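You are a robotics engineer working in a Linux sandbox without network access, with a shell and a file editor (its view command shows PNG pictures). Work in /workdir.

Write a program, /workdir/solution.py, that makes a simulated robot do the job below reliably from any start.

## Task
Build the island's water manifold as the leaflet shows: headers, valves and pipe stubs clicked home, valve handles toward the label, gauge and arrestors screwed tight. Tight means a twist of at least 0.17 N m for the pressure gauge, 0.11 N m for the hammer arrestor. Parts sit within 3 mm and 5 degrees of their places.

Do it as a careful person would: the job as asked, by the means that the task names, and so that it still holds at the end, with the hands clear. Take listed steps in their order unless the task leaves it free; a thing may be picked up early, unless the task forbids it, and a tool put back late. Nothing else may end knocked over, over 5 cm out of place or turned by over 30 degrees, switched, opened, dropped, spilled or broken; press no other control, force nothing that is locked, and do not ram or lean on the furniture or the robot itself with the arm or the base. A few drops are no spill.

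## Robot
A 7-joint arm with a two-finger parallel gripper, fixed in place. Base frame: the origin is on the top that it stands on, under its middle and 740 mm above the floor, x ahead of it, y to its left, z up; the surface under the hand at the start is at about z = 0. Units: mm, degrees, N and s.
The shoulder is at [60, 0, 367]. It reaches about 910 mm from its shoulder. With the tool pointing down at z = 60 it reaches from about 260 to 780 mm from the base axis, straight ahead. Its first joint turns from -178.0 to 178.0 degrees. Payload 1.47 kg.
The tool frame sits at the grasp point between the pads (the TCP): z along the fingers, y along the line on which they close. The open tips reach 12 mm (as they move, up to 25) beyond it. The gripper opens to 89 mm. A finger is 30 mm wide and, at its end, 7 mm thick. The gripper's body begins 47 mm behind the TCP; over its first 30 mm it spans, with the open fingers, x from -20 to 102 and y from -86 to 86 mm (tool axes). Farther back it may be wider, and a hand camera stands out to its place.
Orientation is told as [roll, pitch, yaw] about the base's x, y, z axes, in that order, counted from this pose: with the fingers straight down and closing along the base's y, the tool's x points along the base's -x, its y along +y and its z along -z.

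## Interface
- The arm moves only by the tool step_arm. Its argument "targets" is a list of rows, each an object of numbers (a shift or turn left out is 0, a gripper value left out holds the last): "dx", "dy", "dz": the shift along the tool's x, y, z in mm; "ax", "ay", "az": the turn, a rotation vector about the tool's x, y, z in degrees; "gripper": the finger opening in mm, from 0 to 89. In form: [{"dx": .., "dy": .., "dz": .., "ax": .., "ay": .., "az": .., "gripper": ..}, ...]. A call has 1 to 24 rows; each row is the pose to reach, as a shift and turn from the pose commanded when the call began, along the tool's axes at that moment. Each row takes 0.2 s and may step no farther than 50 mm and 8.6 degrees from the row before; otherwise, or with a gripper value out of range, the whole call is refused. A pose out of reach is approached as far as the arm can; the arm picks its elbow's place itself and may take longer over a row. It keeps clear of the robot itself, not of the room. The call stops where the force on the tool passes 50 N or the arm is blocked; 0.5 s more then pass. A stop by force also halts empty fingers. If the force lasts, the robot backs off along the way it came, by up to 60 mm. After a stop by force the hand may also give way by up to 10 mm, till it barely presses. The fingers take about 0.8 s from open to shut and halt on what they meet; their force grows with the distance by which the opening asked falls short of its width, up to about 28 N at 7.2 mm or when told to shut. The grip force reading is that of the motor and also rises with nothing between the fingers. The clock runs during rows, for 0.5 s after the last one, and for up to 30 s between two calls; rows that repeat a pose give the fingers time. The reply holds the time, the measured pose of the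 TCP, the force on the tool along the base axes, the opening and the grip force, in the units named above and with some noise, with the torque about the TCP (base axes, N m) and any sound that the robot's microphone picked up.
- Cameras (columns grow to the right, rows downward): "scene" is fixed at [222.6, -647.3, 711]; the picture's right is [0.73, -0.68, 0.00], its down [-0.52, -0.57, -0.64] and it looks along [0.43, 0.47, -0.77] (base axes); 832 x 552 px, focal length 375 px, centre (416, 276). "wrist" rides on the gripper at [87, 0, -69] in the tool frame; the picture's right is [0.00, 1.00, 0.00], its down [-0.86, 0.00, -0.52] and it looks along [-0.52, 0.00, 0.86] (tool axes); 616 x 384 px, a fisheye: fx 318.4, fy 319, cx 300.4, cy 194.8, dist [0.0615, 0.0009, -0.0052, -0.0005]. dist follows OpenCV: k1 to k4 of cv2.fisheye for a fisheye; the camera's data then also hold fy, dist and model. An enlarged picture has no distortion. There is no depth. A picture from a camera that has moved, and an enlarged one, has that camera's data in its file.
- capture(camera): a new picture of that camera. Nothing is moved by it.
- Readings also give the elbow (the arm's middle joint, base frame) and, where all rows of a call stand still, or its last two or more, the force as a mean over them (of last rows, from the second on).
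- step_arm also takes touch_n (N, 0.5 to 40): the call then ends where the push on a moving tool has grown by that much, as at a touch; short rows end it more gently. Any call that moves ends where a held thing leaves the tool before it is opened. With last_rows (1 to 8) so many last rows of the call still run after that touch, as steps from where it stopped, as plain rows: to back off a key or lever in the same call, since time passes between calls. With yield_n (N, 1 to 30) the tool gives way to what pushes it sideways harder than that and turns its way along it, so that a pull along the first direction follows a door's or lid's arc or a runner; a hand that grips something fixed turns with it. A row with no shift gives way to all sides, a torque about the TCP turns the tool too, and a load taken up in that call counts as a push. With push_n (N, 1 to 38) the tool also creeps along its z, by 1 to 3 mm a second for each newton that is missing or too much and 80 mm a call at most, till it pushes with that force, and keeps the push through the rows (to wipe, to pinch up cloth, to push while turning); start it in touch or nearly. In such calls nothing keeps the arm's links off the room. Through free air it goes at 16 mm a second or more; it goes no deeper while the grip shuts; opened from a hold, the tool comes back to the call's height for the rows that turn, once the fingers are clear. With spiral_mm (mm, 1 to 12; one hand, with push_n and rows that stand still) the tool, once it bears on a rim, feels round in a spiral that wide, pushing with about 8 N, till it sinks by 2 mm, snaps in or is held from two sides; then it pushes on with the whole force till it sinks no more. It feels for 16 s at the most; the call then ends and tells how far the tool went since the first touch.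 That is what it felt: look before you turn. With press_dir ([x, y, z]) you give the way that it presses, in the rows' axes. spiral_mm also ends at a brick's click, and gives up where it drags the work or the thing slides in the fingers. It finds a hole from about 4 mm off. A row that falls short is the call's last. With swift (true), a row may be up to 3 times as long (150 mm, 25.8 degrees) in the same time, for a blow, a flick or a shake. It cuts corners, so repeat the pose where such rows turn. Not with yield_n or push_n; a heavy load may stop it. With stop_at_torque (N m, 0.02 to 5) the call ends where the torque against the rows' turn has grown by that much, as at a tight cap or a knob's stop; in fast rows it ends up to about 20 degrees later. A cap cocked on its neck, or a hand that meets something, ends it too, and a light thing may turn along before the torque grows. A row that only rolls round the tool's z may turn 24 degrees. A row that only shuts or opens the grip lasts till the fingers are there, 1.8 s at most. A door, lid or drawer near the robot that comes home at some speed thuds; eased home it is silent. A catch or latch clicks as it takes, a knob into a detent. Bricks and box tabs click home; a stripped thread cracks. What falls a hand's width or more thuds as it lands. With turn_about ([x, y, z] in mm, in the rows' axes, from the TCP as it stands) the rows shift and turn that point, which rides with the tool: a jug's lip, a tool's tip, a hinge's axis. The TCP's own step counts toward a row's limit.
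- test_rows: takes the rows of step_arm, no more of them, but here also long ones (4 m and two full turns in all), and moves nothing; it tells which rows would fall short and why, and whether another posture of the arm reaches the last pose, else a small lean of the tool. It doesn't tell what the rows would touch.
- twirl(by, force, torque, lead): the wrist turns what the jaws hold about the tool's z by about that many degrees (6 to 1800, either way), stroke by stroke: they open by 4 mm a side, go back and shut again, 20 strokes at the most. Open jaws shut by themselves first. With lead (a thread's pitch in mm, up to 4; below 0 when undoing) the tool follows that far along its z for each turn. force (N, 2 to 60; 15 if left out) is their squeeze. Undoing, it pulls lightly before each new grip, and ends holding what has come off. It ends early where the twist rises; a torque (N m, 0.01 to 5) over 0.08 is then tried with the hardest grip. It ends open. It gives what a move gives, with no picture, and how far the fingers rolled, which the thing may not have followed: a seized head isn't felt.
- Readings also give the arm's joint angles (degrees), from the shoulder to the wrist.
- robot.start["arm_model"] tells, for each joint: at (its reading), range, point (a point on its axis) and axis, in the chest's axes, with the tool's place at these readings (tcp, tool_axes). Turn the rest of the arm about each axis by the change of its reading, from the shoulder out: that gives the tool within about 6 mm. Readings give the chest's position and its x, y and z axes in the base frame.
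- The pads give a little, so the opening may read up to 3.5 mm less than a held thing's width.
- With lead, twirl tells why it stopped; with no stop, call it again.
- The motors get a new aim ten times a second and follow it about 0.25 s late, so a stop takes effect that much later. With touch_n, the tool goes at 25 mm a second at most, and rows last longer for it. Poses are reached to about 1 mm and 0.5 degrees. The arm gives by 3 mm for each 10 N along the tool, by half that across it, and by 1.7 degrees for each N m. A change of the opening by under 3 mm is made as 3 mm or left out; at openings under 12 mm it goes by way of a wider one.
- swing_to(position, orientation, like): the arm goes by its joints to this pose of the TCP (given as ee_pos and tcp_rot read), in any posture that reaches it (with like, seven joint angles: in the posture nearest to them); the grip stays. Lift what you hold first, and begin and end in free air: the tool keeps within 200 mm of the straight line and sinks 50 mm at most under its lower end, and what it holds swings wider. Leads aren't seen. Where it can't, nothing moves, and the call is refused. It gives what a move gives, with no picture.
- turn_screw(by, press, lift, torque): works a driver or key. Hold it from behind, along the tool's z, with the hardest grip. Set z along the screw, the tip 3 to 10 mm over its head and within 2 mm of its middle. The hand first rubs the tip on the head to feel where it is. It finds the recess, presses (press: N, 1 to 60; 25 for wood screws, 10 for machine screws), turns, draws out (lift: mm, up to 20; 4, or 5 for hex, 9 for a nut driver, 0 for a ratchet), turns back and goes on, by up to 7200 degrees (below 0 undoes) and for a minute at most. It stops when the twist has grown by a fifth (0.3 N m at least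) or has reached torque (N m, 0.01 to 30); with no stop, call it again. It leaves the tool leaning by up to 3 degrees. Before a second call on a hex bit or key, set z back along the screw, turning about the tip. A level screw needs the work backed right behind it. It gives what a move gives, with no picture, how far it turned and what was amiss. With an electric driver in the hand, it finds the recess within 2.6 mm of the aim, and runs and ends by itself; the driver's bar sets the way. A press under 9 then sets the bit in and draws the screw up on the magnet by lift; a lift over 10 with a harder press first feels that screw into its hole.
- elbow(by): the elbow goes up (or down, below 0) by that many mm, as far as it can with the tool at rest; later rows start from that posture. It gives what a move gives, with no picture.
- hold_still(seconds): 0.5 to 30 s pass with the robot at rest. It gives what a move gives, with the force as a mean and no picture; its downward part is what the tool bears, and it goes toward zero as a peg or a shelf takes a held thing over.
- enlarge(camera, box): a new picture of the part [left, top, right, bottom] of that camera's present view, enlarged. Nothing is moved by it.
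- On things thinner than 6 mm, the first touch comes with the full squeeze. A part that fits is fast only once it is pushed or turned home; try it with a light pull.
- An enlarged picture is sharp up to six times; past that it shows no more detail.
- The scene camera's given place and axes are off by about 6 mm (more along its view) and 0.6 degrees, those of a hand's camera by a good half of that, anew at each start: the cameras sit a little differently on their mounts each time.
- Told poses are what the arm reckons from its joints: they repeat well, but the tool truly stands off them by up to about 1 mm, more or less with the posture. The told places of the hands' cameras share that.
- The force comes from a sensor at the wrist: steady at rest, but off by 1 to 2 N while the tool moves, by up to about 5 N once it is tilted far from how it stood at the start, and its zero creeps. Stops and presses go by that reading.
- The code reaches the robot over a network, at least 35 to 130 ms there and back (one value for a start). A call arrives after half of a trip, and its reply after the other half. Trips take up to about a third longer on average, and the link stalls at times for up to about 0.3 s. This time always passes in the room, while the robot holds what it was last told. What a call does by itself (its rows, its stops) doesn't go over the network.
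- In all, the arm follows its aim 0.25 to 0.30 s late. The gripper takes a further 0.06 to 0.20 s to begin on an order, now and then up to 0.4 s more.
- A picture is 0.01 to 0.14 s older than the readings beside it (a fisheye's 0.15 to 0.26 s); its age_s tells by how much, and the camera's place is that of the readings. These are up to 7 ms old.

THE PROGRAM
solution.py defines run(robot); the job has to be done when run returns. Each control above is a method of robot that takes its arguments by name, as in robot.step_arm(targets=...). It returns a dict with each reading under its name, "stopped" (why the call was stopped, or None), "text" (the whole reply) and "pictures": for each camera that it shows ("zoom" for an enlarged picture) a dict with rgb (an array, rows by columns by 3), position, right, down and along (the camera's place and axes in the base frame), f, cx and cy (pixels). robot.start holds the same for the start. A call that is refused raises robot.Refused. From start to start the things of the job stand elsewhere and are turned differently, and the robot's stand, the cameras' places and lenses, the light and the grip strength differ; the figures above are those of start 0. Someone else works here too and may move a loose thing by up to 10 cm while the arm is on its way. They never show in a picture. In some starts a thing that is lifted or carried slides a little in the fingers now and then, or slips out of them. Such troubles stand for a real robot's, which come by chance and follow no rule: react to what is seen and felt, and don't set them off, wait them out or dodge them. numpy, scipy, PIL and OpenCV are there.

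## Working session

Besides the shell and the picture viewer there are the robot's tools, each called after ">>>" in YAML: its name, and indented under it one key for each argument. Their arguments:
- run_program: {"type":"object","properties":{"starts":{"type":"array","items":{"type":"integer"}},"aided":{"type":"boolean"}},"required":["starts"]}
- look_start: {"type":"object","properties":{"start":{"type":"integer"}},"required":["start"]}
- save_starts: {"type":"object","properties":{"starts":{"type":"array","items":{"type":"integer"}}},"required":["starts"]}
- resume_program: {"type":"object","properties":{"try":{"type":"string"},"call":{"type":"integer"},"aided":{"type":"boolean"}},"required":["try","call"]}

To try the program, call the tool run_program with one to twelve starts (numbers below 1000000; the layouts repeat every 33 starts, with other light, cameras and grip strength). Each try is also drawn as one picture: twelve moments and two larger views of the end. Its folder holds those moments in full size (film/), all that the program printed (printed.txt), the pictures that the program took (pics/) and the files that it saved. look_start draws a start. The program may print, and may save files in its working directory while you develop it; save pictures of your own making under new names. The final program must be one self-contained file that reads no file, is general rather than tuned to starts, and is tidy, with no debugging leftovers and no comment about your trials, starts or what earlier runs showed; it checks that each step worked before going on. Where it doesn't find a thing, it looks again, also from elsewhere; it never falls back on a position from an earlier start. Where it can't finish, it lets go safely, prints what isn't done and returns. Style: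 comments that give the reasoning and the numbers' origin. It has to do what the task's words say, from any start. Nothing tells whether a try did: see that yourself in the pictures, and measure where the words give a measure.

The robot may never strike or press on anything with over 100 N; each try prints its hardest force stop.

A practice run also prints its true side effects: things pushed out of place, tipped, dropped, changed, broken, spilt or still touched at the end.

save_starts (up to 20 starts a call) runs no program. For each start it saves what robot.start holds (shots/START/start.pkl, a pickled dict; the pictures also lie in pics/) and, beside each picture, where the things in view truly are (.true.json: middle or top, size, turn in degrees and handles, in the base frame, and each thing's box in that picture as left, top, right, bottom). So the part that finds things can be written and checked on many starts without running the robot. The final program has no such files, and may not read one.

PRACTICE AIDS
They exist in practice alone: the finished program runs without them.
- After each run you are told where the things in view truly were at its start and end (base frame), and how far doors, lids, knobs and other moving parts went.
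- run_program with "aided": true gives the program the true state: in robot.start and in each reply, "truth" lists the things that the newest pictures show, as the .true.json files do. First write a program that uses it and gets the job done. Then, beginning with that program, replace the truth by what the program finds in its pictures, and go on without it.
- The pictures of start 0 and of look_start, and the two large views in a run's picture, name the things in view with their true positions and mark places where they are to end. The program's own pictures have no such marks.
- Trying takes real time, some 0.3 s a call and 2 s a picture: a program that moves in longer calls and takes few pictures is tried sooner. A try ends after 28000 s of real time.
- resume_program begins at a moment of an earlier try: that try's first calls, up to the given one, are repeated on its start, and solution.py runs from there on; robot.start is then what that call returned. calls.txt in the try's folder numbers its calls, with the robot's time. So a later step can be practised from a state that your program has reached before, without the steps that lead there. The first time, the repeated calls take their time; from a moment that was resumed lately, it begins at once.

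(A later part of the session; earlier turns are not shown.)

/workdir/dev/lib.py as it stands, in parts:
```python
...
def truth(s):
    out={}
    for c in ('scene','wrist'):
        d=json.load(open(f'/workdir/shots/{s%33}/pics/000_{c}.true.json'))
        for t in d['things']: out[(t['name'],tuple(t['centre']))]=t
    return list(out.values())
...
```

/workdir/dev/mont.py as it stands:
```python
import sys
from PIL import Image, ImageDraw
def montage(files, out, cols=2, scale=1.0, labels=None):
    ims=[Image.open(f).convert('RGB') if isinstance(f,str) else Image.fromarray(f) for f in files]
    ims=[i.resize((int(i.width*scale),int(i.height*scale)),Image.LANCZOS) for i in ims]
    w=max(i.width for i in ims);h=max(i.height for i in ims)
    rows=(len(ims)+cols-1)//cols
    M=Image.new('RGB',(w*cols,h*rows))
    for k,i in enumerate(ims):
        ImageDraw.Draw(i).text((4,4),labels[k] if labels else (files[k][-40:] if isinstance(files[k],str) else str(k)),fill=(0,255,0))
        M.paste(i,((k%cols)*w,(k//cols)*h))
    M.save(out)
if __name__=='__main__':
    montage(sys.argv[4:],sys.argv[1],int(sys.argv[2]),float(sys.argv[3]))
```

```bash
cd /workdir; cat src/30_vision.py src/35_search.py
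```

```text
# ---------------------------------------------------------------------------------------------
# Seeing
# ---------------------------------------------------------------------------------------------

MATERIALS = ["blue", "red", "copper", "brass", "wood", "white", "black"]


def colour_share(colour, rgb):
    """How much (0 to 1) white-balanced pixels look like this material.

    Measured hues: red -5 to 8, copper 12 to 26, brass 33 to 46, blue near 215. Wood shares the
    hue of brass, but its saturation stays under 0.5; the bench's stays under 0.2.
    """
    hsv = cv2.cvtColor(np.float32(rgb).reshape(1, -1, 3), cv2.COLOR_RGB2HSV).reshape(rgb.shape)
    hue, saturation, value = (hsv[..., 0] + 60) % 360 - 60, hsv[..., 1], hsv[..., 2]
    hues, saturations = {
        "blue": ((185, 200, 235, 250), (0.17, 0.35, 1.1, 1.2)),
        "red": ((-30, -15, 7, 12), (0.22, 0.42, 1.1, 1.2)),
        "copper": ((7, 12, 26, 31), (0.30, 0.50, 1.1, 1.2)),
        "brass": ((25, 31, 52, 62), (0.46, 0.58, 1.1, 1.2)),
        "wood": ((22, 28, 42, 52), (0.17, 0.27, 0.52, 0.62)),
        "grey": ((-99, -98, 398, 399), (-1, -0.9, 0.17, 0.28)),
    }[colour]
    return (ramp(hue, *hues[:2]) * ramp(hue, hues[3], hues[2])
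            * ramp(saturation, *saturations[:2]) * ramp(saturation, saturations[3], saturations[2])
            * ramp(value, 12, 30))


def edge_share(colour, inside, outside):
    """How much (0 to 1) a pair of colours looks like the rim of a piece of this material."""
    light_in, light_out = inside.mean(-1) + 4, outside.mean(-1) + 4
    if colour == "black":
        return ramp(light_in / light_out, 0.93, 0.7) * ramp(np.ptp(inside, axis=-1), 40, 22)
    if colour == "white":
        paler = ramp(inside.min(-1) / (outside.min(-1) + 4), 1.05, 1.3)
        return paler * colour_share("grey", inside)
    own, other = colour_share(colour, inside), colour_share(colour, outside)
    if colour in ("copper", "brass"):
        # Glare on metal is no rim, but metal in glare against a darker ground is one.
        other = np.maximum(other, ramp(light_out / light_in, 1.15, 1.5) * ramp(light_out, 170, 215))
        own = np.maximum(own, 0.5 * ramp(light_in, 205, 235))
    return np.clip(own - other, 0, 1)


class View:
    """A picture of the wrist camera, with its place corrected by the calibration."""

    def __init__(self, picture, tool, mount, grey, hiders):
        axes = np.column_stack([picture["right"], picture["down"], picture["along"]])
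        self.told = pose(picture["position"], Rotation.from_matrix(axes).as_matrix())
        self.tool = tool
        self.correct(mount)
        self.focal = np.array([picture["f"], picture.get("fy", picture["f"])])
        self.centre = np.array([picture["cx"], picture["cy"]]) - 0.5  # pixels count from a corner
        self.bend = picture.get("dist")
        self.rgb = np.float32(picture["rgb"] / grey)
        self.smooth = cv2.GaussianBlur(self.rgb, (0, 0), 0.8)
        self.size = np.array(self.rgb.shape[1::-1])
        self.hiders = list(hiders)  # (solids, pose) of the fingers and what else is in the way

    def correct(self, mount):
        """mount takes the camera from its told place to its true one, in the tool's frame."""
        self.pose = self.tool @ mount @ inverse(self.tool) @ self.told

    @property
    def eye(self):
        return self.pose[:3, 3]

    def bent(self, angle):
        """OpenCV's fisheye model: the factor by which it stretches an angle off the axis."""
        return np.polyval(np.r_[self.bend[::-1], 1], angle * angle)

    def pixels(self, points):
        own = (np.asarray(points, float) - self.eye) @ self.pose[:3, :3]
        if self.bend is None:
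            return own[..., :2] / np.maximum(own[..., 2:], 1) * self.focal + self.centre
        off = np.hypot(own[..., 0], own[..., 1]) + 1e-9
        angle = np.minimum(np.arctan2(off, own[..., 2]), 1.5)
        return own[..., :2] * (angle * self.bent(angle) / off)[..., None] * self.focal + self.centre

    def rays(self, pixels):
        flat = (np.asarray(pixels, float) - self.centre) / self.focal
        if self.bend is not None:
            off = np.linalg.norm(flat, axis=-1) + 1e-9
            angle = off
            for _ in range(6):
                angle = off / self.bent(angle)
            flat = flat * (np.tan(angle) / off)[..., None]
        return unit(np.concatenate([flat, np.ones_like(flat[..., :1])], -1)) @ self.pose[:3, :3].T

    def on_level(self, pixels, height):
        rays = self.rays(pixels)
        return self.eye + rays * ((height - self.eye[2]) / np.minimum(rays[..., 2:], -0.01))

    def shows(self, pixels, margin=3):
        return ((pixels >= margin) & (pixels < self.size - 1 - margin)).all(-1)

    def covered(self, bodies):
        """The pixels that these (solids, pose) pairs take up, found on a coarser grid."""
        columns, rows = (np.arange(1, size, 3) for size in self.size)
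        rays = self.rays(np.stack(np.meshgrid(columns, rows), -1).reshape(-1, 2))
        hit = first_hit(bodies, self.eye, rays)[1].reshape(len(rows), -1) >= 0
        return cv2.resize(np.uint8(hit), tuple(self.size), interpolation=cv2.INTER_NEAREST) > 0

    def maps(self):
        """For each material, how much each pixel shows it; NaN where the view is blocked.

        White and black count against their surroundings: by a factor of 1.35 and 1.6 in full.
        """
        maps = np.array([colour_share(material, self.smooth) for material in MATERIALS[:-2]]
                        + [np.log(self.smooth.min(-1) + 4) / np.log(1.35),
                           -np.log(self.smooth.max(-1) + 4) / np.log(1.6)], np.float32)
        maps[-2] = cv2.morphologyEx(maps[-2], cv2.MORPH_CLOSE, np.ones((5, 5)))  # bridges print
        maps[:, self.covered(self.hiders)] = maps[:, [0, -1]] = maps[:, :, [0, -1]] = np.nan
        return maps

    def unexplained(self):
        """The pixels in which a thing may yet be found: within reach, not seen at too flat a slant."""
        ground = self.on_level(np.moveaxis(np.indices(self.size[::-1])[::-1], 0, -1), 0)
        return (np.isfinite(self.maps[0]) & (np.linalg.norm(ground - self.eye, axis=-1) < 1.7 * self.eye[2])
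                & (np.linalg.norm(ground[..., :2], axis=-1) < 1100) & (ground[..., 0] > -150))

    def strike_out(self, things):
        """Takes the colours of these things out of the search. Things may lie on wood, though."""
        wood = [([solid for solid in thing.kind.solids if solid.colour == "wood"], thing.pose) for thing in things]
        rest = [([solid for solid in thing.kind.solids if solid.colour != "wood"], thing.pose) for thing in things]
        taken = self.covered(rest)
        self.maps[:-2, taken] *= 0
        self.maps[MATERIALS.index("wood"), self.covered(wood)] *= 0
        self.unexplained[taken] = False

    def colours(self, pixels):
        at = [pixels[..., 1], pixels[..., 0]]
        return np.stack([map_coordinates(self.smooth[..., c], at, order=1, mode="nearest")
                         for c in range(3)], -1)


class Outline:
    """The points of a thing's outline that a view should show, and where it does show them."""

    def __init__(self, view, solids, T, others=()):
        self.view = view
        bodies = [(solids, T)] + list(others) + view.hiders
        palette = np.array([solid.colour for group, _ in bodies for solid in group] + [""])
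        to_camera = inverse(view.pose) @ T
        spacing = max(1.5, np.sqrt(sum(solid.radius for solid in solids)) / 7)
        points, tangents, owners = [np.zeros((0, 3))], [np.zeros((0, 3))], [np.zeros(0, int)]
        for number, solid in enumerate(solids):
            own = carry(to_camera, solid.corners)
            if solid.colour == "plain" or own[:, 2].min() < 10:
                continue
            rim = solid.corners[cv2.convexHull(np.float32(own[:, :2] / own[:, 2:]),
                                               returnPoints=False)[:, 0]]
            sides = np.roll(rim, -1, 0) - rim
            ends = np.cumsum(np.linalg.norm(sides, axis=1))
            at = np.arange(spacing / 2, ends[-1], spacing)
            side = np.searchsorted(ends, at)
            points.append(rim[side] + sides[side] - unit(sides[side]) * (ends[side] - at)[:, None])
            tangents.append(unit(sides[side]))
            owners.append(np.full(len(at), number))
        points, tangents, owners = map(np.concatenate, (points, tangents, owners))
        world = carry(T, points)
        pixels = view.pixels(world)
        along = view.pixels(world + 0.2 * tangents @ T[:3, :3].T) - pixels
        normals = unit(along[:, ::-1] * [1, -1])
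        depth = np.linalg.norm(world - view.eye, axis=1)
        scale = view.focal[0] / depth  # pixels per mm
        nudge = normals * np.maximum(0.7 * scale, 1.0)[:, None]
        _, inner = first_hit(bodies, view.eye, view.rays(pixels - nudge))
        beyond, outer = first_hit(bodies, view.eye, view.rays(pixels + nudge))
        # An edge that runs along the line of sight is short in the picture, and counts less.
        weights = np.linalg.norm(along, axis=1) / (0.2 * scale)
        keep = ((inner == owners) & (beyond > depth - 1.5) & (palette[outer] != palette[owners])
                & view.shows(pixels) & (weights > 0.2))
        self.points, self.normals, self.scale = points[keep], normals[keep], scale[keep]
        self.weights, self.palette, self.expected = weights[keep], palette[owners[keep]], pixels[keep]
        self.found, self.strength = self.expected, np.zeros(keep.sum())

    def search(self, reach):
        """Looks across the outline, this many mm each way, for the rim of each piece."""
        if not len(self.points):
            return self
        half = max(3.0, reach * np.median(self.scale))
        step = max(0.5, half / 24)
        offsets = np.arange(-np.ceil(half / step), np.ceil(half / step) + 1) * step
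        gap = int(np.ceil(max(1.5, 0.35 * np.median(self.scale)) / step))
        wide = np.arange(-len(offsets) // 2 + 1 - gap, len(offsets) // 2 + 1 + gap) * step
        line = self.view.colours(self.expected[:, None] + wide[:, None] * self.normals[:, None])
        inside, outside = line[:, :-2 * gap], line[:, 2 * gap:]
        share = np.zeros(inside.shape[:2])
        for colour in set(self.palette):
            rows = self.palette == colour
            share[rows] = edge_share(colour, inside[rows], outside[rows])
        slope = np.linalg.norm(np.gradient(line, axis=1), axis=2)[:, gap:-gap]
        merit = share * np.sqrt(slope) * np.exp(-0.5 * (offsets / half) ** 2)
        rows, best = np.arange(len(line)), merit.argmax(1)
        # The materials tell which rim it is; the steepest change of colour tells just where.
        window = np.clip(best[:, None] + np.arange(-gap, gap + 1), 0, len(offsets) - 1)
        steep = slope[rows[:, None], window]
        steep = np.maximum(steep - 0.6 * steep.max(1, keepdims=True), 1e-9)
        offset = (offsets[window] * steep).sum(1) / steep.sum(1)
        self.found = self.expected + offset[:, None] * self.normals
        self.strength = ramp(share[rows, best], 0.1, 0.5) * self.view.shows(self.found)
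        return self

    def misfit(self, T):
        """How far (mm) each point of the outline lies from the rim that was found."""
        off = self.view.pixels(carry(T, self.points)) - self.found
        return (off * self.normals).sum(1) / self.scale

    def trust(self, T, tolerance):
        tolerance = np.maximum(tolerance, 0.5 / self.scale)
        return self.weights * self.strength / (1 + (self.misfit(T) / tolerance) ** 2)


def refine(outlines, place, doubts, tolerance, start):
    """Gauss-Newton on the numbers that place(numbers) turns into a pose; doubts are their priors."""
    def misfits(numbers):
        T = place(numbers)
        return np.concatenate([outline.misfit(T) for outline in outlines])

    numbers = start.copy()
    for _ in range(3):
        slopes = np.column_stack([misfits(numbers + 0.01 * e) for e in np.eye(len(numbers))])
        now, T = misfits(numbers), place(numbers)
        slopes = (slopes - now[:, None]) / 0.01
        # Neighbouring points err together, so each is worth only a part of a measurement.
        trust = 0.5 * np.concatenate([outline.trust(T, tolerance) for outline in outlines])
        prior = 1 / np.asarray(doubts, float) ** 2
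        numbers -= np.linalg.solve(slopes.T @ (slopes * trust[:, None]) + np.diag(prior),
                                   slopes.T @ (now * trust) + prior * numbers)
    return numbers


def support(outlines, T):
    """The share of the outline along which the pictures show a rim."""
    total = sum(outline.weights.sum() for outline in outlines)
    met = sum((outline.weights * outline.strength
               * (np.abs(outline.misfit(T)) < np.maximum(0.8, 1.3 / outline.scale))).sum()
              for outline in outlines)
    return met / total if total > 12 else 0.0


def converge(views, solids, place, doubts, reach, others):
    """Seeks the rims in ever narrower bands and refines. Returns the numbers and their support."""
    numbers = np.zeros(len(doubts))
    for band in [reach] + [r for r in reach * 0.6 ** np.arange(8) if r > 1.5] + [1.5]:
        T = place(numbers)
        outlines = [Outline(view, solids, T, others).search(band) for view in views]
        numbers = refine(outlines, place, doubts, band / 4, numbers)
    return numbers, support(outlines, place(numbers))


def fit(views, solids, T, freedoms, reach, others=()):
    """Moves a model till its outline lies on the pictures' rims. Returns its pose and support.

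    A freedom is (axis, point, doubt): a shift along the axis if point is None, else a turn.
    """
    def place(numbers):
        moved = T
        for (axis, point, _), number in zip(freedoms, numbers):
            moved = (pose(axis * number) if point is None else turn(axis, number, point)) @ moved
        return moved

    numbers, met = converge(views, solids, place, [doubt for _, _, doubt in freedoms], reach, others)
    return place(numbers), met


def calibrate(views, T, others):
    """Fits the board and the camera's true seat together. Returns both, and their support.

    The seat is off by some 3.5 mm and 0.35 degrees; the bench is level and near z = 0.
    """
    def mount(numbers):
        return pose(numbers[:3], Rotation.from_rotvec(numbers[3:6], degrees=True).as_matrix())

    def place(numbers):
        for view in views:
            view.correct(mount(numbers))
        return pose(numbers[6:9]) @ turn(Z, numbers[9], T[:3, 3]) @ T

    T = frame((*T[:2, 3], BOARD_TOP), Z, T[:3, 0])
    numbers, met = converge(views, BOARD.solids, place, [3.5] * 3 + [0.35] * 3 + [10, 10, 0.3, 3], 8, others)
    return place(numbers), mount(numbers), met


# ---------------------------------------------------------------------------------------------
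# Finding things
# ---------------------------------------------------------------------------------------------

PAIRS = 64
BENCH = (680, 500)  # what lies farther than this from the board's middle is off the bench
# Support and likeness add up to 1.3 or more for a thing in plain view, and under 1 for look-alikes.
SURE, LIKELY = 1.25, 1.05


@functools.cache
def probes(kind, rest, lean):
    """Pairs of points, one on a material and one just off it, as a slanting look would see them.

    lean is the look's slope in quarters. Returns the materials' numbers and points in the kind's
    own frame: first all inner ones, then all outer ones.
    """
    look = inverse(kind.rests[rest]) @ frame((0, 0, 0), (lean[0] / 4, lean[1] / 4, -1), X)
    corners = carry(inverse(look), kind.corners)
    gap = max(3.5, kind.radius / 18)
    step = np.sqrt(np.ptp(corners[:, 0]) * np.ptp(corners[:, 1])) / 40
    low, high = corners.min(0) - gap - 3 * step, corners.max(0) + gap + 3 * step
    grid = np.stack(np.meshgrid(np.arange(low[0], high[0], step), np.arange(low[1], high[1], step),
                                [low[2]], indexing="ij"), -1)[:, :, 0]
    depth, piece = first_hit([(kind.solids, inverse(look))], grid.reshape(-1, 3), Z[None])
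    seen = np.array([solid.colour for solid in kind.solids] + [""])[piece].reshape(grid.shape[:2])
    groups = []
    for number, material in enumerate(MATERIALS):
        if (seen == material).sum() < 6:
            continue
        inset, nearest = distance_transform_edt(seen == material, return_indices=True)
        inner = np.argwhere((inset >= min(gap / 2 / step + 0.5, 0.7 * inset.max()))
                            & (inset <= 2 * gap / step))
        rim = nearest[:, inner[:, 0], inner[:, 1]].T
        outer = np.rint(rim + unit(rim - inner) * (gap / step - 0.5)).astype(int)
        keep = seen[tuple(outer.T)] != material
        level = depth.reshape(seen.shape)[tuple(inner.T)][:, None] * Z
        groups.append(np.column_stack([np.full(len(inner), number), grid[tuple(inner.T)] + level,
                                       grid[tuple(outer.T)] + level])[keep])
    # Small patches tell much for their size, so each material counts by the root of its area.
    shares = np.concatenate([np.full(len(group), max(1, len(group)) ** -0.5) for group in groups])
    chosen = np.vstack(groups)[np.random.default_rng(0).choice(len(shares), PAIRS, p=shares / shares.sum())]
    return np.tile(chosen[:, 0].astype(int), 2), carry(look, np.vstack([chosen[:, 1:4], chosen[:, 4:]]))


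def probe_pixels(view, kind, T):
    """The materials and pixels of the probes for a thing at this pose."""
    rest = int(np.argmax([R[2, :3] @ T[2, :3] for R in kind.rests]))
    ray = kind.rests[rest][:3, :3] @ T[:3, :3].T @ (T[:3, 3] - view.eye)
    lean = np.clip(np.rint(4 * ray[:2] / max(-ray[2], 1)), -6, 6)
    materials, points = probes(kind, rest, tuple(lean))
    return materials, view.pixels(carry(T, points))


def contrasts(maps, materials, pixels):
    """For each pair: how much more the inner pixel shows the material. NaN where one is hidden."""
    at = np.clip(np.rint(pixels).astype(int), 0, np.array(maps.shape[:0:-1]) - 1)
    values = maps[materials, at[..., 1], at[..., 0]]
    return np.clip(values[..., :PAIRS] - values[..., PAIRS:], 0, 1)


def likeness(views, kind, T):
    """How well (0 to 1) the views show the thing there, and how much of it the best one takes in."""
    totals, weights, best = np.zeros(len(MATERIALS)), np.full(len(MATERIALS), 1e-9), 0.0
    for view in views:
        materials, pixels = probe_pixels(view, kind, T)
        values = contrasts(view.maps, materials, pixels)
        seen = np.isfinite(values)
        nearness = (400 / np.linalg.norm(T[:3, 3] - view.eye)) ** 4
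        np.add.at(totals, materials[:PAIRS][seen], nearness * values[seen])
        np.add.at(weights, materials[:PAIRS][seen], nearness)
        best = max(best, seen.mean())
    # A look-alike mostly lacks one of the materials, so the weakest of the main ones counts extra.
    weakest = (totals / weights)[weights > 0.12 * weights.sum()].min()
    return 0.7 * totals.sum() / weights.sum() + 0.3 * weakest, best


def sweep(view, kind, rest, level, free):
    """Tries a resting thing at all free pixels and turns. Returns the best (score, pose) pairs."""
    R = kind.rests[rest]
    above = carry(R, kind.solids[0].middle) + 400 * Z
    key = kind.solids[first_hit([(kind.solids, R)], above, -Z[None])[1][0]]
    key = kind.solids[0] if key.colour == "plain" else key
    anchor = carry(R, key.middle)
    size = kind.radius * view.focal[0] / view.eye[2]  # in pixels
    stride = max(2, int(size / 28))
    shown = view.maps[MATERIALS.index(key.colour)]
    shown = np.nan_to_num(shown, nan=np.nanmedian(shown))
    if key.colour in ("white", "black"):
        shown = shown - cv2.blur(shown, (int(4 * size),) * 2)
    free = free & (cv2.dilate(shown, np.ones((5, 5))) > 0.4)  # spread over glare and print
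    seeds = np.argwhere(free[::stride, ::stride])[:, ::-1] * stride
    step = np.clip(500 / kind.radius, 4, 12)
    yaws = [0] if kind.round and abs(R[2, 2]) > 0.99 else np.arange(0, 360, step)
    turned = [turn(Z, yaw) @ shifted(R, -anchor) for yaw in yaws]
    tiles = seeds // (20 * min(stride, 3)) @ [1, 1000]
    found = []
    for tile in np.unique(tiles):
        own = seeds[tiles == tile]
        place = view.on_level(own.mean(0), level + anchor[2])
        materials, pixels = zip(*[probe_pixels(view, kind, shifted(T, place)) for T in turned])
        values = contrasts(view.maps, np.array(materials), pixels + (own - own.mean(0))[:, None, None])
        scores = np.nan_to_num(values, nan=0.2).mean(-1)
        places = view.on_level(own, level + anchor[2])
        for _ in range(2):
            seed, yaw = np.unravel_index(scores.argmax(), scores.shape)
            found.append((scores[seed, yaw], shifted(turned[yaw], places[seed])))
            scores[np.linalg.norm(places - places[seed], axis=1) < 20] = 0
    return [entry for entry in found if entry[0] > 0.27]


def resting_freedoms(kind, T, slack=1.0):
    """A thing slides and turns freely on its surface; slack lets it lean or lie higher."""
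    middle = T[:3, 3]
    lean = slack * 60 / kind.radius
    freedoms = [(X, None, 10), (Y, None, 10), (Z, None, slack * 40 / kind.radius), (Z, middle, 10),
                (X, middle, lean), (Y, middle, lean)]
    return freedoms + ([(T[:3, 2], middle, 8 * slack)] if kind.name == "valve" else [])


class Thing:
    """A thing that has been seen. Once built in, it is no longer free to be anywhere else."""

    def __init__(self, kind, T, built=False):
        self.kind, self.pose, self.built = kind, T, built

    @property
    def body(self):
        return self.kind.solids, self.pose

    @property
    def place(self):
        return self.pose[:3, 3]

    @property
    def points(self):
        return carry(self.pose, self.kind.points)

    def gap(self, points):
        """How far each point lies outside the thing."""
        own = carry(inverse(self.pose), points)
        return np.min([solid.outside(own) for solid in self.kind.solids], axis=0)


def neighbours(things, kind, T):
    """The bodies that are near enough to hide a part of a thing at this pose."""
    return [thing.body for thing in things
            if np.linalg.norm(thing.place - T[:3, 3]) < thing.kind.radius + kind.radius + 60
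            or thing.kind is LEAFLET]


def overlap(one, other):
    """Whether a piece of one lies in the other. Stubs do stand in their holder."""
    cores = carry(one.pose, [solid.middle for solid in one.kind.solids])
    return other.gap(cores).min() < 1 and (one.kind.name, other.kind) != ("stub", PIPE_HOLDER)


def alike(kind, A, B):
    """Whether two poses show the same thing lying the same way."""
    here, there = (carry(T, [solid.middle for solid in kind.solids]) for T in (A, B))
    apart = np.linalg.norm(here[:, None] - there, axis=2).min(1).max()
    return apart < max(10, kind.radius / 8) and abs(abs(A[2, 2]) - abs(B[2, 2])) < 0.3


def best_views(views, kind, T, count):
    def worth(view):
        return likeness([view], kind, T)[1] ** 2 * view.focal[0] / np.linalg.norm(T[:3, 3] - view.eye)
    return sorted(views, key=worth, reverse=True)[:count]


def locate(views, kind, known, wanted):
    """Finds up to so many more things of this kind. The views have the known ones struck out."""
    boards = [thing for thing in known if thing.kind is BOARD]
    checked = []

    def check(rests):
        candidates = []
        for view in views:
            on_board = view.covered([board.body for board in boards])
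            for rest in rests:
                candidates += sweep(view, kind, rest, 0, view.unexplained & ~on_board)
                candidates += sweep(view, kind, rest, BOARD_TOP, view.unexplained & on_board)
        candidates = [entry for entry in candidates
                      if all((np.abs(carry(inverse(board.pose), entry[1][:3, 3])[:2]) < BENCH).all()
                             for board in boards)]
        candidates.sort(key=lambda entry: -entry[0] - likeness(views, kind, entry[1])[0])
        tried = []
        for _, T in candidates:
            if any(overlap(Thing(kind, T), thing) for thing in known) or any(alike(kind, T, old) for old in tried):
                continue
            fitted, met = fit(best_views(views, kind, T, 3), kind.solids, T, resting_freedoms(kind, T),
                              max(6, kind.radius / 12), neighbours(known, kind, T))
            tried.append(T)
            checked.append((met + likeness(views, kind, fitted)[0], Thing(kind, fitted)))
            note(kind, "candidate", fitted[:3, 3], fitted[:3, 2], round(met, 2), round(checked[-1][0] - met, 2))  #DBG
            if len(tried) >= (wanted + 2 if len(best(SURE)) == wanted else 3 * wanted + 6):
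                break

    def best(least):
        chosen = []
        for merit, thing in sorted(checked, key=lambda entry: -entry[0]):
            if merit > least and not any(overlap(thing, other) for other in chosen):
                chosen.append(thing)
        return chosen[:wanted]

    check(range(kind.usual))
    if len(best(LIKELY)) < wanted:
        check(range(kind.usual, len(kind.rests)))
    found = best(LIKELY)
    for view in views:
        view.strike_out(found)
    return found


def bench_grey(pictures):
    """The camera's colour cast, from the grey bench that fills most of the pictures' middles."""
    rgb = np.vstack([cv2.blur(np.float32(rgb), (5, 5))[60:-60:4, 120:-120:4].reshape(-1, 3)
                     for rgb in pictures])
    rgb = rgb[(rgb.min(1) > 35) & (rgb.max(1) < 235)]
    tints = rgb / rgb.mean(1, keepdims=True)
    grey = np.ones(3)
    for spread in (0.4, 0.25, 0.15, 0.1):
        grey = np.median(tints[np.ptp(tints / grey, axis=1) < spread], axis=0)
    return grey
```

```bash
cd /workdir; cat src/40_kinematics.py dev/rig.py dev/lib.py dev/det.py dev/exp.sh dev/py
```

```text
# ---------------------------------------------------------------------------------------------
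# The arm's kinematics (link vectors and ranges as robot.start["arm_model"] gives them)
# ---------------------------------------------------------------------------------------------

SHOULDER = np.array([60.0, 0, 367])
UPPER_ARM = np.array([52.5, 0, 293])
FOREARM = np.array([-77.5, 0, 342.5])
WRIST_TO_TOOL = np.array([-76, 0, 246.8])
RANGES = np.array([[-175, 175], [-116, 118], [-175, 175], [-3, 181], [-175, 175], [-95, 178],
                   [-175, 175]])
FINGERS_DOWN = pose(rotation=np.diag([-1.0, 1, -1]))  # where roll, pitch and yaw count from


def about(axis, radians):
    """Rotation matrices about the y (1) or z (2) axis, for an array of angles."""
    a, b = (axis + 1) % 3, (axis + 2) % 3
    R = np.zeros(np.shape(radians) + (3, 3))
    R[..., axis, axis] = 1
    R[..., a, a] = R[..., b, b] = np.cos(radians)
    R[..., b, a] = np.sin(radians)
    R[..., a, b] = -R[..., b, a]
    return R


def forward(joints):
    """For rows of joint angles: the tool's poses, and the frames of the forearm and the wrist."""
    a = np.radians(np.atleast_2d(joints)).T
    upper = about(2, a[0]) @ about(1, a[1]) @ about(2, a[2])
    fore = upper @ about(1, a[3])
    wrist = fore @ about(2, a[4]) @ about(1, a[5])
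    frames = np.tile(np.eye(4), (3, a.shape[1], 1, 1))
    frames[:, :, :3, :3] = wrist @ about(2, a[6] + np.pi), fore, wrist
    frames[1, :, :3, 3] = SHOULDER + upper @ UPPER_ARM
    frames[2, :, :3, 3] = frames[1, :, :3, 3] + fore @ FOREARM
    frames[0, :, :3, 3] = frames[2, :, :3, 3] + wrist @ WRIST_TO_TOOL
    return frames


def postures(T, rolls=np.arange(-168.0, 169, 2)):
    """Joint angles that give this tool pose: for each angle of the last joint, in closed form.

    The last joint fixes the wrist's centre, its distance from the shoulder fixes the elbow's
    angle, and the arm then swivels till the forearm stands square to the sixth joint's axis.
    """
    wrist = T[:3, :3] @ about(2, -np.radians(rolls) - np.pi)
    span = T[:3, 3] - wrist @ WRIST_TO_TOOL - SHOULDER
    upper, fore = np.linalg.norm(UPPER_ARM), np.linalg.norm(FOREARM)
    cosine = ((span ** 2).sum(1) - upper ** 2 - fore ** 2) / (2 * upper * fore)
    bend = (np.arccos(np.clip(cosine, -1, 1)) + np.arctan2(UPPER_ARM[0], UPPER_ARM[2])
            - np.arctan2(FOREARM[0], FOREARM[2]))
    elbow = about(1, bend)
    own_span = unit(UPPER_ARM + elbow @ FOREARM)
    own_side = np.cross(Y, own_span)
    own = np.stack([own_span, own_side, np.cross(own_span, own_side)], 1)
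    span, hinge = unit(span), wrist[:, :, 1]
    lean = (hinge * span).sum(1)
    across = unit(hinge - lean[:, None] * span)
    swivel = -(elbow[:, :, 2] * own_span).sum(1) * lean / (
        (elbow[:, :, 2] * own_side).sum(1) * (hinge * across).sum(1) + 1e-9)
    real = (np.abs(cosine) < 1) & (np.abs(swivel) < 1)
    rest = np.sqrt(np.clip(1 - swivel ** 2, 0, 1))[:, None] * np.cross(span, across)
    found = []
    for side in (swivel[:, None] * across + rest, swivel[:, None] * across - rest):
        A = np.stack([span, side, np.cross(span, side)], 2) @ own
        B = (A @ elbow).transpose(0, 2, 1) @ wrist
        for s in (1, -1):
            found.append(np.column_stack([
                np.arctan2(s * A[:, 1, 2], s * A[:, 0, 2]), s * np.arccos(np.clip(A[:, 2, 2], -1, 1)),
                np.arctan2(s * A[:, 2, 1], -s * A[:, 2, 0]), bend, np.arctan2(-B[:, 0, 1], B[:, 1, 1]),
                np.arctan2(-B[:, 2, 0], B[:, 2, 2]), np.radians(rolls)])[real])
    joints = np.degrees(np.vstack(found))
    return joints[allowed(joints)]


def allowed(joints):
    """Within range, and not of the kinds that swing_to refuses: elbow far back, hand folded in."""
    return ((room(joints).min(1) > 2) & (joints[:, 1] > -33) & (joints[:, 1] < 85)
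            & (np.abs(joints[:, 2]) < 100) & (joints[:, 5] < 120))


def room(joints):
    """Degrees left to the nearer end of each joint's range."""
    return np.minimum(joints - RANGES[:, 0], RANGES[:, 1] - joints)


def strain(joints):
    """Low for an easy posture: elbow up, wrist not flipped, no joint near its end, not stretched."""
    return ((joints[:, 2] / 50) ** 2 + (joints[:, 4] / 110) ** 2 + ramp(joints[:, 3], 50, 25) * 4
            + (ramp(room(joints), 14, 0) ** 2).sum(1) * 4)

LOG=open('log.txt','w')
np.set_printoptions(precision=1,suppress=True,linewidth=200)
def log(*a): print(*a,file=LOG,flush=True)
FIX=pose([0.89,1.23,-4.72],Rotation.from_rotvec([0.14,-0.23,-0.22],degrees=True).as_matrix())
BOARD=pose([254.94,-110.7,18])@turn(Z,-89.96)
def tip(w): return np.sqrt(55**2-(w/2-9)**2)-30
class Rig:
    def __init__(s,robot): s.robot=robot; s.note(robot.start) if 'ee_pos' in robot.start else s.do('hold_still',seconds=.5)
    def note(s,r):
        s.last=r; s.T=pose(r['ee_pos'],Rotation.from_euler('xyz',r['tcp_rot'],degrees=True).as_matrix())@FINGERS_DOWN; s.q=np.array(r['joint angles']); return r
    def do(s,name,**k): return s.note(getattr(s.robot,name)(**k))
    def show(s,tag=''):
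        r=s.last; log(tag,{k:(v[:170] if isinstance(v,str) and k=='stopped' else v) for k,v in r.items() if k not in('text','truth','pictures','chest position','chest axes','arm_model','elbow','joint angles','gripper_force',"joints allow a turn about the tool's z of") and v is not None and not k.startswith('stopped in')})
    def hop(s,q):
        T=forward(q)[0,0]
        s.do('swing_to',position=T[:3,3].tolist(),orientation=Rotation.from_matrix((T@FINGERS_DOWN)[:3,:3]).as_euler('xyz',degrees=True).tolist(),like=q.tolist())
    def hops(s,q,depth=0):
        try: s.hop(q)
        except s.robot.Refused:
            log('refused',depth,s.q,q)
            if depth>2: raise
            s.hops((s.q+q)/2,depth+1); s.hops(q,depth+1)
    def swing(s,T,grip=None):
        if grip is not None: s.grip(grip)
        Q=postures(T); q=Q[np.argmin(strain(Q)+(abs(Q-s.q).max(1)/200))]; q0=s.q
        def line(q):
            q0=s.q.copy(); n=int(np.ceil(abs(q-q0).max()/45))
            for i in range(1,n+1):
                s.hops(q0+(q-q0)*i/n)
        if abs(q-q0).max()>35:
            for v in (q0.copy(),q.copy()): v[1]=min(v[1],-15); v[3]=110; line(v)
        line(q)
        if np.linalg.norm(s.T[:3,3]-T[:3,3])>5: s.go(T)
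        assert np.linalg.norm(s.T[:3,3]-T[:3,3])<5
        log('swing',q,s.q-q,s.T[:3,3]-T[:3,3])
    def go(s,T,step=45,hold=0,grip=None,**k):
        D=inverse(s.T)@T; w=rotation_vector(D); n=int(max(1,np.ceil(np.linalg.norm(D[:3,3])/step),np.ceil(np.linalg.norm(w)/8)))
        rows=[dict(zip(('dx','dy','dz','ax','ay','az'),(np.r_[D[:3,3],w]*min(1,(i+1)/n)).tolist())) for i in range(n+hold)]
        if grip is not None:
            for r in rows: r['gripper']=grip
        return s.do('step_arm',targets=rows,**k)
    def by(s,v,**k): return s.go(shifted(s.T,v),**k)
    def grip(s,w): return s.do('step_arm',targets=[{'gripper':w}])
    def push(s,f,n=5,**k): return s.do('step_arm',targets=[{}]*n,push_n=f,press_dir=(s.T[:3,:3].T@-Z).tolist(),**k)
    def zoom(s,P,half):
        cam=s.T@pose([87,0,-69],np.c_[[0,1,0],[-.856,0,-.517],[-.517,0,.856]]); v=carry(inverse(cam),P); r=np.hypot(*v[:2]); c=np.array([300,195])+v[:2]/r*np.arctan2(r,v[2])*318; h=min(half/np.linalg.norm(v)*318,190)
        c=np.clip(c,h,[616-h,384-h]); r=s.robot.enlarge(camera='wrist',box=[int(c[0]-h),int(c[1]-h),int(c[0]+h),int(c[1]+h)]); s.truths=r.get('truth',[])
        return View(r['pictures']['zoom'],FIX,np.array([1.04,1,.94]))
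    def scene(s,P,half=40):
        d=np.array(P)-[222.6,-647.3,711]; a=d@[.43,.47,-.77]; u,v=416+375*(d@[.73,-.68,0])/a,276+375*(d@[-.52,-.57,-.64])/a
        s.truths=s.robot.enlarge(camera='scene',box=[int(u-half*1.5),int(v-half),int(u+half*1.5),int(v+half)]).get('truth',[])
    def truth(s,name,near=None):
        for t in s.truths:
            if name in t['name'] and (near is None or np.linalg.norm((np.array(t['centre'])-near)[:2])<40): log('   T',t['name'],t['centre'],t['yaw'],t['tilt'],t['foot_top_z'])
def round_grasp(alpha,phi,s,u,w,flip=1):
    """tool in part frame. alpha: tool z from -axis; phi: azimuth of the side the hand is on; s,u: tip centre"""
    h=heading(phi); a=np.radians(alpha); z=-Z*np.cos(a)-h*np.sin(a); x=flip*(Z*np.sin(a)-h*np.cos(a))
    return frame(Z*s-h*u-z*tip(w),z,x)
import sys,glob,json,pickle,os
sys.path.insert(0,'/workdir/dev')
import numpy as np
from PIL import Image
from mont import montage
np.set_printoptions(precision=2,suppress=True,linewidth=170)
for _f in sorted(glob.glob('/workdir/src/*.py')):
    exec(compile(open(_f).read(),_f,'exec'))
def load(path):
    path=path[:-4] if path.endswith('.png') else path
    d=json.load(open(path+'.json')); d['rgb']=np.array(Image.open(path+'.png').convert('RGB'))
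    if 'dist' in d: d['dist']=np.array(d['dist'])
    return d
def fixpose(f): return pose(f[:3],Rotation.from_rotvec(f[3:6],degrees=True).as_matrix())
def draw(view,things,im=None,scale=1,reach=1.5,colour=None):
    if im is None: im=cv2.resize(np.uint8(np.clip(view.rgb,0,255)),None,fx=scale,fy=scale,interpolation=cv2.INTER_CUBIC)
    for solids,T in things:
        o=Outline(view,solids,T).search(reach)
        if not len(o.points): continue
        good=(o.strength>.5)&(abs(o.misfit(T))<np.maximum(.8,1.3/o.scale))
        for p,g in zip((o.expected+.5)*scale-.5,good): cv2.circle(im,(int(p[0]*8),int(p[1]*8)),8 if view.bend is None else 4,colour or ((0,255,0) if g else (255,0,255)),-1,cv2.LINE_AA,3)
    return im
def ortho(s,O,U,V,ur,vr,sc,grid=10):
    u=np.arange(ur[0],ur[1],1/sc);v=np.arange(vr[1],vr[0],-1/sc)
    P=np.array(O)+u[None,:,None]*np.array(U)+v[:,None,None]*np.array(V)
    m=s.pixels(P).astype(np.float32); im=np.uint8(np.clip(cv2.remap(s.rgb,m[...,0],m[...,1],cv2.INTER_CUBIC),0,255))
    if grid:
        o=im.copy()
        for g in np.arange(np.ceil(ur[0]/grid)*grid,ur[1],grid): x=int(round((g-ur[0])*sc)); cv2.line(o,(x,0),(x,len(v)),(0,255,0),1)
        for g in np.arange(np.ceil(vr[0]/grid)*grid,vr[1],grid): y=int(round((vr[1]-g)*sc)); cv2.line(o,(0,y),(len(u),y),(0,255,0),1)
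        im=cv2.addWeighted(im,.7,o,.3,0); k=max(1,int(np.ceil(35/(grid*sc))))*grid
        for g in np.arange(np.ceil(ur[0]/k)*k,ur[1],k): cv2.putText(im,f'{g:.0f}',(int((g-ur[0])*sc)+1,len(v)-3),0,.4,(255,255,0))
        for g in np.arange(np.ceil(vr[0]/k)*k,vr[1],k): cv2.putText(im,f'{g:.0f}',(1,int((vr[1]-g)*sc)-1),0,.4,(255,255,0))
    return im
def shapefit(views,build,par,place,pp,doubts=None,reaches=(4,3,2,1.5,1.5),mountfree=False,log=True):
    """fit shape parameters (dict) and pose parameters (array; place(pp)->T, may set view poses)"""
    from scipy.optimize import least_squares
    keys=list(par); x0=np.r_[[par[k] for k in keys],pp]; x=x0.copy(); n=len(keys)
    for r in reaches:
        S=build(dict(zip(keys,x[:n]))); T=place(x[n:])
        os_=[Outline(v,S,T).search(r) for v in views]
        C=np.vstack([s.corners for s in S]); D=[]
        for i in range(n):
            y=x[:n].copy(); y[i]+=.01; D.append((np.vstack([s.corners for s in build(dict(zip(keys,y)))])-C)/.01)
        D=np.array(D); own=np.concatenate([[i]*len(s.corners) for i,s in enumerate(S)]); col=np.array([S[i].colour for i in own])
        M=[]
        for o in os_:
            m=np.zeros((n,len(o.points),3))
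            for j,p in enumerate(o.points):
                best=(9,)
                for i,s in enumerate(S):
                    if s.colour!=o.palette[j] or abs((s.planes[:,:3]@p+s.planes[:,3]).max())>.05: continue
                    idx=np.where(own==i)[0]; d=C[idx]-p; L=np.linalg.norm(d,axis=1)+1e-9; c=(d/L[:,None])@(d/L[:,None]).T
                    a,b=np.unravel_index(c.argmin(),c.shape)
                    if c[a,b]<best[0]: best=(c[a,b],idx[a],idx[b],L[b]/(L[a]+L[b]))
                if len(best)>1: m[:,j]=D[:,best[1]]*best[3]+D[:,best[2]]*(1-best[3])
            M.append(m)
        base=[o.points.copy() for o in os_]; xb=x.copy()
        def res(y):
            T=place(y[n:]); out=[]
            for o,b,m in zip(os_,base,M):
                o.points=b+np.tensordot(y[:n]-xb[:n],m,1); out.append(o.misfit(T)*np.sqrt(o.weights*o.strength*np.minimum(1,o.scale/2)))
            return np.concatenate(out+[(y-x0)*.03])
        s=least_squares(res,x,loss='cauchy',f_scale=r/6); x=s.x
    print({k:round(float(v),2) for k,v in zip(keys,x[:n])},x[n:],'support',round(support(os_,place(x[n:])),2),'med',np.median(abs(s.fun[s.fun!=0])).round(3))
    return build(dict(zip(keys,x[:n]))),place(x[n:]),x[n:]
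def truth(s):
    out={}
    for c in ('scene','wrist'):
        d=json.load(open(f'/workdir/shots/{s%33}/pics/000_{c}.true.json'))
        for t in d['things']: out[(t['name'],tuple(t['centre']))]=t
    return list(out.values())
def survey_pics(run): return [load(f) for f in sorted(glob.glob(f'/workdir/runs/{run}/pics/*_wrist.png'))[1:7]]
MOUNT=pose([87,0,-69],np.c_[[0,1,0],[-.856,0,-.517],[-.517,0,.856]])
def mkview(p,mount=np.eye(4),grey=np.ones(3),w=88,tool=None):
    if tool is None:
        told=pose(p['position'],Rotation.from_matrix(np.c_[p['right'],p['down'],p['along']]).as_matrix()); tool=told@inverse(MOUNT)
    return View(p,tool,mount,grey,[(finger_shapes(w),tool),(STAND,np.eye(4))])
from lib import *
import time,lib
V_=len(sys.argv)<4
for r in sys.argv[1:]:
    P=survey_pics('007_start'+r); g=bench_grey([p['rgb'] for p in P]); V=[mkview(p,grey=g) for p in P]
    print('==',r,g); known=[]; t0=time.time(); TR=truth(int(r))
    for k in KINDS:
        L=[]; lib.note=lambda *a: L.append(a[2:])
        t=time.time(); f=locate(V,k,known,k.count); known+=f
        if k is BOARD:
            f[0].pose,m,met=calibrate(best_views(V,k,f[0].pose,4),f[0].pose,[]); [v.correct(m) for v in V]; print('cal',m[:3,3],rotation_vector(m)*10,round(met,2),f[0].place,azimuth(f[0].pose[:3,0]).round(2)); continue
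        fm=lambda L:' '.join(f"({p[0]:.0f},{p[1]:.0f},{p[2]:.0f}|{z[2]:.1f}|{a:.2f},{b:.2f})" for p,z,a,b in L)
        acc=[l for l in L if any(np.allclose(l[0],x.place) for x in f)]; rej=[l for l in L if not any(np.linalg.norm(l[0]-x.place)<x.kind.radius*.6 for x in f) and l[2]+l[3]>1.0 and 'holder' not in k.name]
        if V_: print(k,len(f),'/',k.count,f'{time.time()-t:.1f}s',fm(L))
        elif len(f)<k.count or rej or min(l[2]+l[3] for l in acc)<1.25: print(k,len(f),'/',k.count,fm(acc),'REJ',fm(rej or L[:2]*(len(f)<k.count)))
    print(f'{time.time()-t0:.0f}s')
    pickle.dump([(KINDS.index(t.kind),t.pose) for t in known],open(f'/tmp/k{r}.pkl','wb'))
    Image.fromarray(np.vstack([np.hstack([draw(v,[t.body for t in known],colour=(0,255,0)) for v in V[i:i+3]]) for i in (0,3)])).save(f'/tmp/m{r}.png')
#!/bin/bash
cd /workdir; cat src/10_geometry.py src/20_models.py src/30_vision.py src/40_kinematics.py dev/rig.py $1 > solution.py
#!/bin/bash
PYTHONPATH=/workdir/dev:$PYTHONPATH exec python3 "$@"
```

View /workdir/start0/pics/000_scene.png

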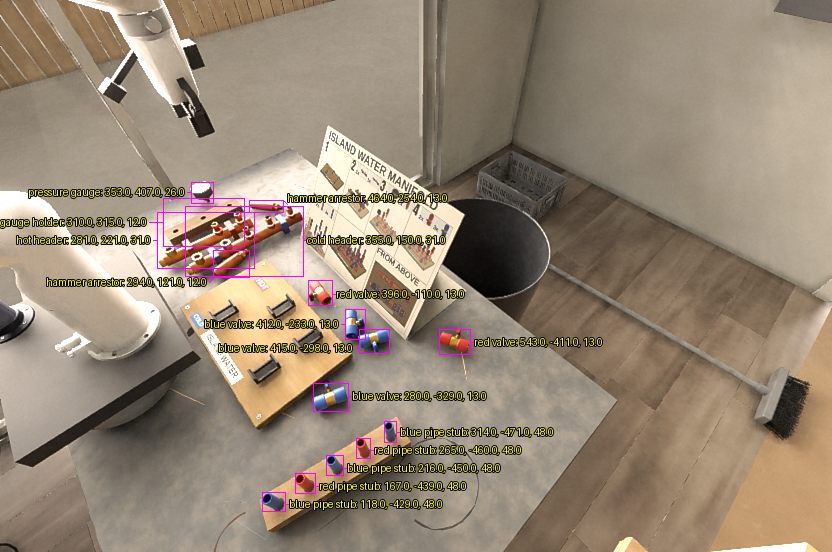

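```bash
cd /workdir; cat > /tmp/t.py <<'E'
from lib import *
for s in (0,7):
    for t in truth(s): print({k:v for k,v in t.items() if k not in('box',)})
    print()
E
dev/py /tmp/t.py | cut -c1-260; ls runs | head -80; cat runs/028_start0/calls.txt | tail -5
```

```text
{'name': 'cold header', 'centre': [355.0, 150.0, 31.0], 'size': [308.0, 40.0, 62.0], 'yaw': -2.0, 'tilt': 0, 'foot_top_z': [0.0, 62.0]}
{'name': 'hot header', 'centre': [281.0, 221.0, 31.0], 'size': [236.0, 40.0, 62.0], 'yaw': -4.0, 'tilt': 0, 'foot_top_z': [0.0, 62.0]}
{'name': 'hammer arrestor', 'centre': [294.0, 121.0, 12.0], 'size': [25.0, 25.0, 98.0], 'yaw': -80.0, 'tilt': 90, 'foot_top_z': [-6.0, 30.0]}
{'name': 'hammer arrestor', 'centre': [464.0, 254.0, 13.0], 'size': [25.0, 25.0, 98.0], 'yaw': -53.0, 'tilt': 90, 'foot_top_z': [0.0, 25.0]}
{'name': 'pressure gauge', 'centre': [353.0, 407.0, 26.0], 'size': [50.0, 50.0, 51.0], 'yaw': -11.0, 'tilt': 0, 'foot_top_z': [0.0, 51.0]}
{'name': 'blue valve', 'centre': [415.0, -298.0, 13.0], 'size': [28.0, 40.0, 60.0], 'yaw': 64.0, 'tilt': 90, 'foot_top_z': [-2.0, 29.0]}
{'name': 'blue valve', 'centre': [280.0, -329.0, 13.0], 'size': [28.0, 40.0, 60.0], 'yaw': -110.0, 'tilt': 90, 'foot_top_z': [-2.0, 29.0]}
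{'name': 'blue valve', 'centre': [412.0, -233.0, 13.0], 'size': [28.0, 40.0, 60.0], 'yaw': 144.0, 'tilt': 90, 'foot_top_z': [-2.0, 29.0]}
{'name': 'red valve', 'centre': [543.0, -411.0, 13.0], 'size': [28.0, 40.0, 60.0], 'yaw': -157.0, 'tilt': 90, 'foot_top_z': [-2.0, 29.0]}
{'name': 'red valve', 'centre': [396.0, -110.0, 13.0], 'size': [28.0, 40.0, 60.0], 'yaw': -5.0, 'tilt': 90, 'foot_top_z': [-2.0, 29.0]}
{'name': 'blue pipe stub', 'centre': [118.0, -429.0, 48.0], 'size': [16.0, 16.0, 80.0], 'yaw': -102.0, 'tilt': 0, 'foot_top_z': [8.0, 88.0]}
{'name': 'blue pipe stub', 'centre': [216.0, -450.0, 48.0], 'size': [16.0, 16.0, 80.0], 'yaw': -102.0, 'tilt': 0, 'foot_top_z': [8.0, 88.0]}
{'name': 'blue pipe stub', 'centre': [314.0, -471.0, 48.0], 'size': [16.0, 16.0, 80.0], 'yaw': -102.0, 'tilt': 0, 'foot_top_z': [8.0, 88.0]}
{'name': 'red pipe stub', 'centre': [167.0, -439.0, 48.0], 'size': [16.0, 16.0, 80.0], 'yaw': -102.0, 'tilt': 0, 'foot_top_z': [8.0, 88.0]}
{'name': 'red pipe stub', 'centre': [265.0, -460.0, 48.0], 'size': [16.0, 16.0, 80.0], 'yaw': -102.0, 'tilt': 0, 'foot_top_z': [8.0, 88.0]}
{'name': 'gauge holder', 'centre': [310.0, 315.0, 12.0], 'size': [44.0, 200.0, 24.0], 'yaw': -90.0, 'tilt': 0, 'foot_top_z': [0.0, 24.0]}

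{'name': 'cold header', 'centre': [140.0, 290.0, 31.0], 'size': [308.0, 40.0, 62.0], 'yaw': 47.0, 'tilt': 0, 'foot_top_z': [0.0, 62.0]}
{'name': 'hot header', 'centre': [80.0, 354.0, 20.0], 'size': [236.0, 40.0, 62.0], 'yaw': -136.0, 'tilt': 90, 'foot_top_z': [0.0, 40.0]}
{'name': 'hammer arrestor', 'centre': [16.0, 487.0, 13.0], 'size': [25.0, 25.0, 98.0], 'yaw': -7.0, 'tilt': 90, 'foot_top_z': [-5.0, 30.0]}
{'name': 'hammer arrestor', 'centre': [83.0, 544.0, 13.0], 'size': [25.0, 25.0, 98.0], 'yaw': -151.0, 'tilt': 90, 'foot_top_z': [0.0, 25.0]}
{'name': 'pressure gauge', 'centre': [259.0, 284.0, 26.0], 'size': [50.0, 50.0, 51.0], 'yaw': 120.0, 'tilt': 0, 'foot_top_z': [0.0, 51.0]}
{'name': 'blue valve', 'centre': [462.0, 105.0, 13.0], 'size': [28.0, 40.0, 60.0], 'yaw': 23.0, 'tilt': 90, 'foot_top_z': [-2.0, 29.0]}
{'name': 'blue valve', 'centre': [398.0, -285.0, 13.0], 'size': [28.0, 40.0, 60.0], 'yaw': -63.0, 'tilt': 90, 'foot_top_z': [-2.0, 29.0]}
{'name': 'blue valve', 'centre': [574.0, 39.0, 13.0], 'size': [28.0, 40.0, 60.0], 'yaw': -57.0, 'tilt': 90, 'foot_top_z': [-2.0, 29.0]}
{'name': 'red valve', 'centre': [664.0, -32.0, 13.0], 'size': [28.0, 40.0, 60.0], 'yaw': -40.0, 'tilt': 90, 'foot_top_z': [-2.0, 29.0]}
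{'name': 'red valve', 'centre': [279.0, -104.0, 15.0], 'size': [28.0, 40.0, 60.0], 'yaw': 51.0, 'tilt': 90, 'foot_top_z': [-5.0, 34.0]}
{'name': 'blue pipe stub', 'centre': [632.0, -236.0, 48.0], 'size': [16.0, 16.0, 80.0], 'yaw': -32.0, 'tilt': 0, 'foot_top_z': [8.0, 88.0]}
{'name': 'blue pipe stub', 'centre': [685.0, -151.0, 48.0], 'size': [16.0, 16.0, 80.0], 'yaw': -32.0, 'tilt': 0, 'foot_top_z': [8.0, 88.0]}
{'name': 'blue pipe stub', 'centre': [738.0, -66.0, 48.0], 'size': [16.0, 16.0, 80.0], 'yaw': -32.0, 'tilt': 0, 'foot_top_z': [8.0, 88.0]}
{'name': 'red pipe stub', 'centre': [658.0, -193.0, 48.0], 'size': [16.0, 16.0, 80.0], 'yaw': -32.0, 'tilt': 0, 'foot_top_z': [8.0, 88.0]}
{'name': 'red pipe stub', 'centre': [711.0, -108.0, 48.0], 'size': [16.0, 16.0, 80.0], 'yaw': -32.0, 'tilt': 0, 'foot_top_z': [8.0, 88.0]}
{'name': 'manifold leaflet', 'centre': [527.0, 292.0, 133.0], 'size': [420.0, 193.0, 265.0], 'yaw': -45.0, 'tilt': 0, 'foot_top_z': [0.0, 265.0]}

002_start1
004_start0
005_start0
006_start0
007_start100
007_start101
007_start102
007_start103
007_start106
007_start108
007_start109
007_start111
007_start116
007_start119
007_start120
007_start121
008_start0
009_start0
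010_start0
011_start0
012_start0
013_start0
014_start0
015_start0
016_start0
017_start0
018_start0
019_start0
020_start0
021_start0
022_start0
023_start0
024_start0
025_start0
026_start0
027_start0
028_start0
029_start0
233 426.1 s step_arm
234 426.2 s enlarge
235 427.4 s step_arm
236 427.5 s enlarge
237 427.6 s enlarge
```

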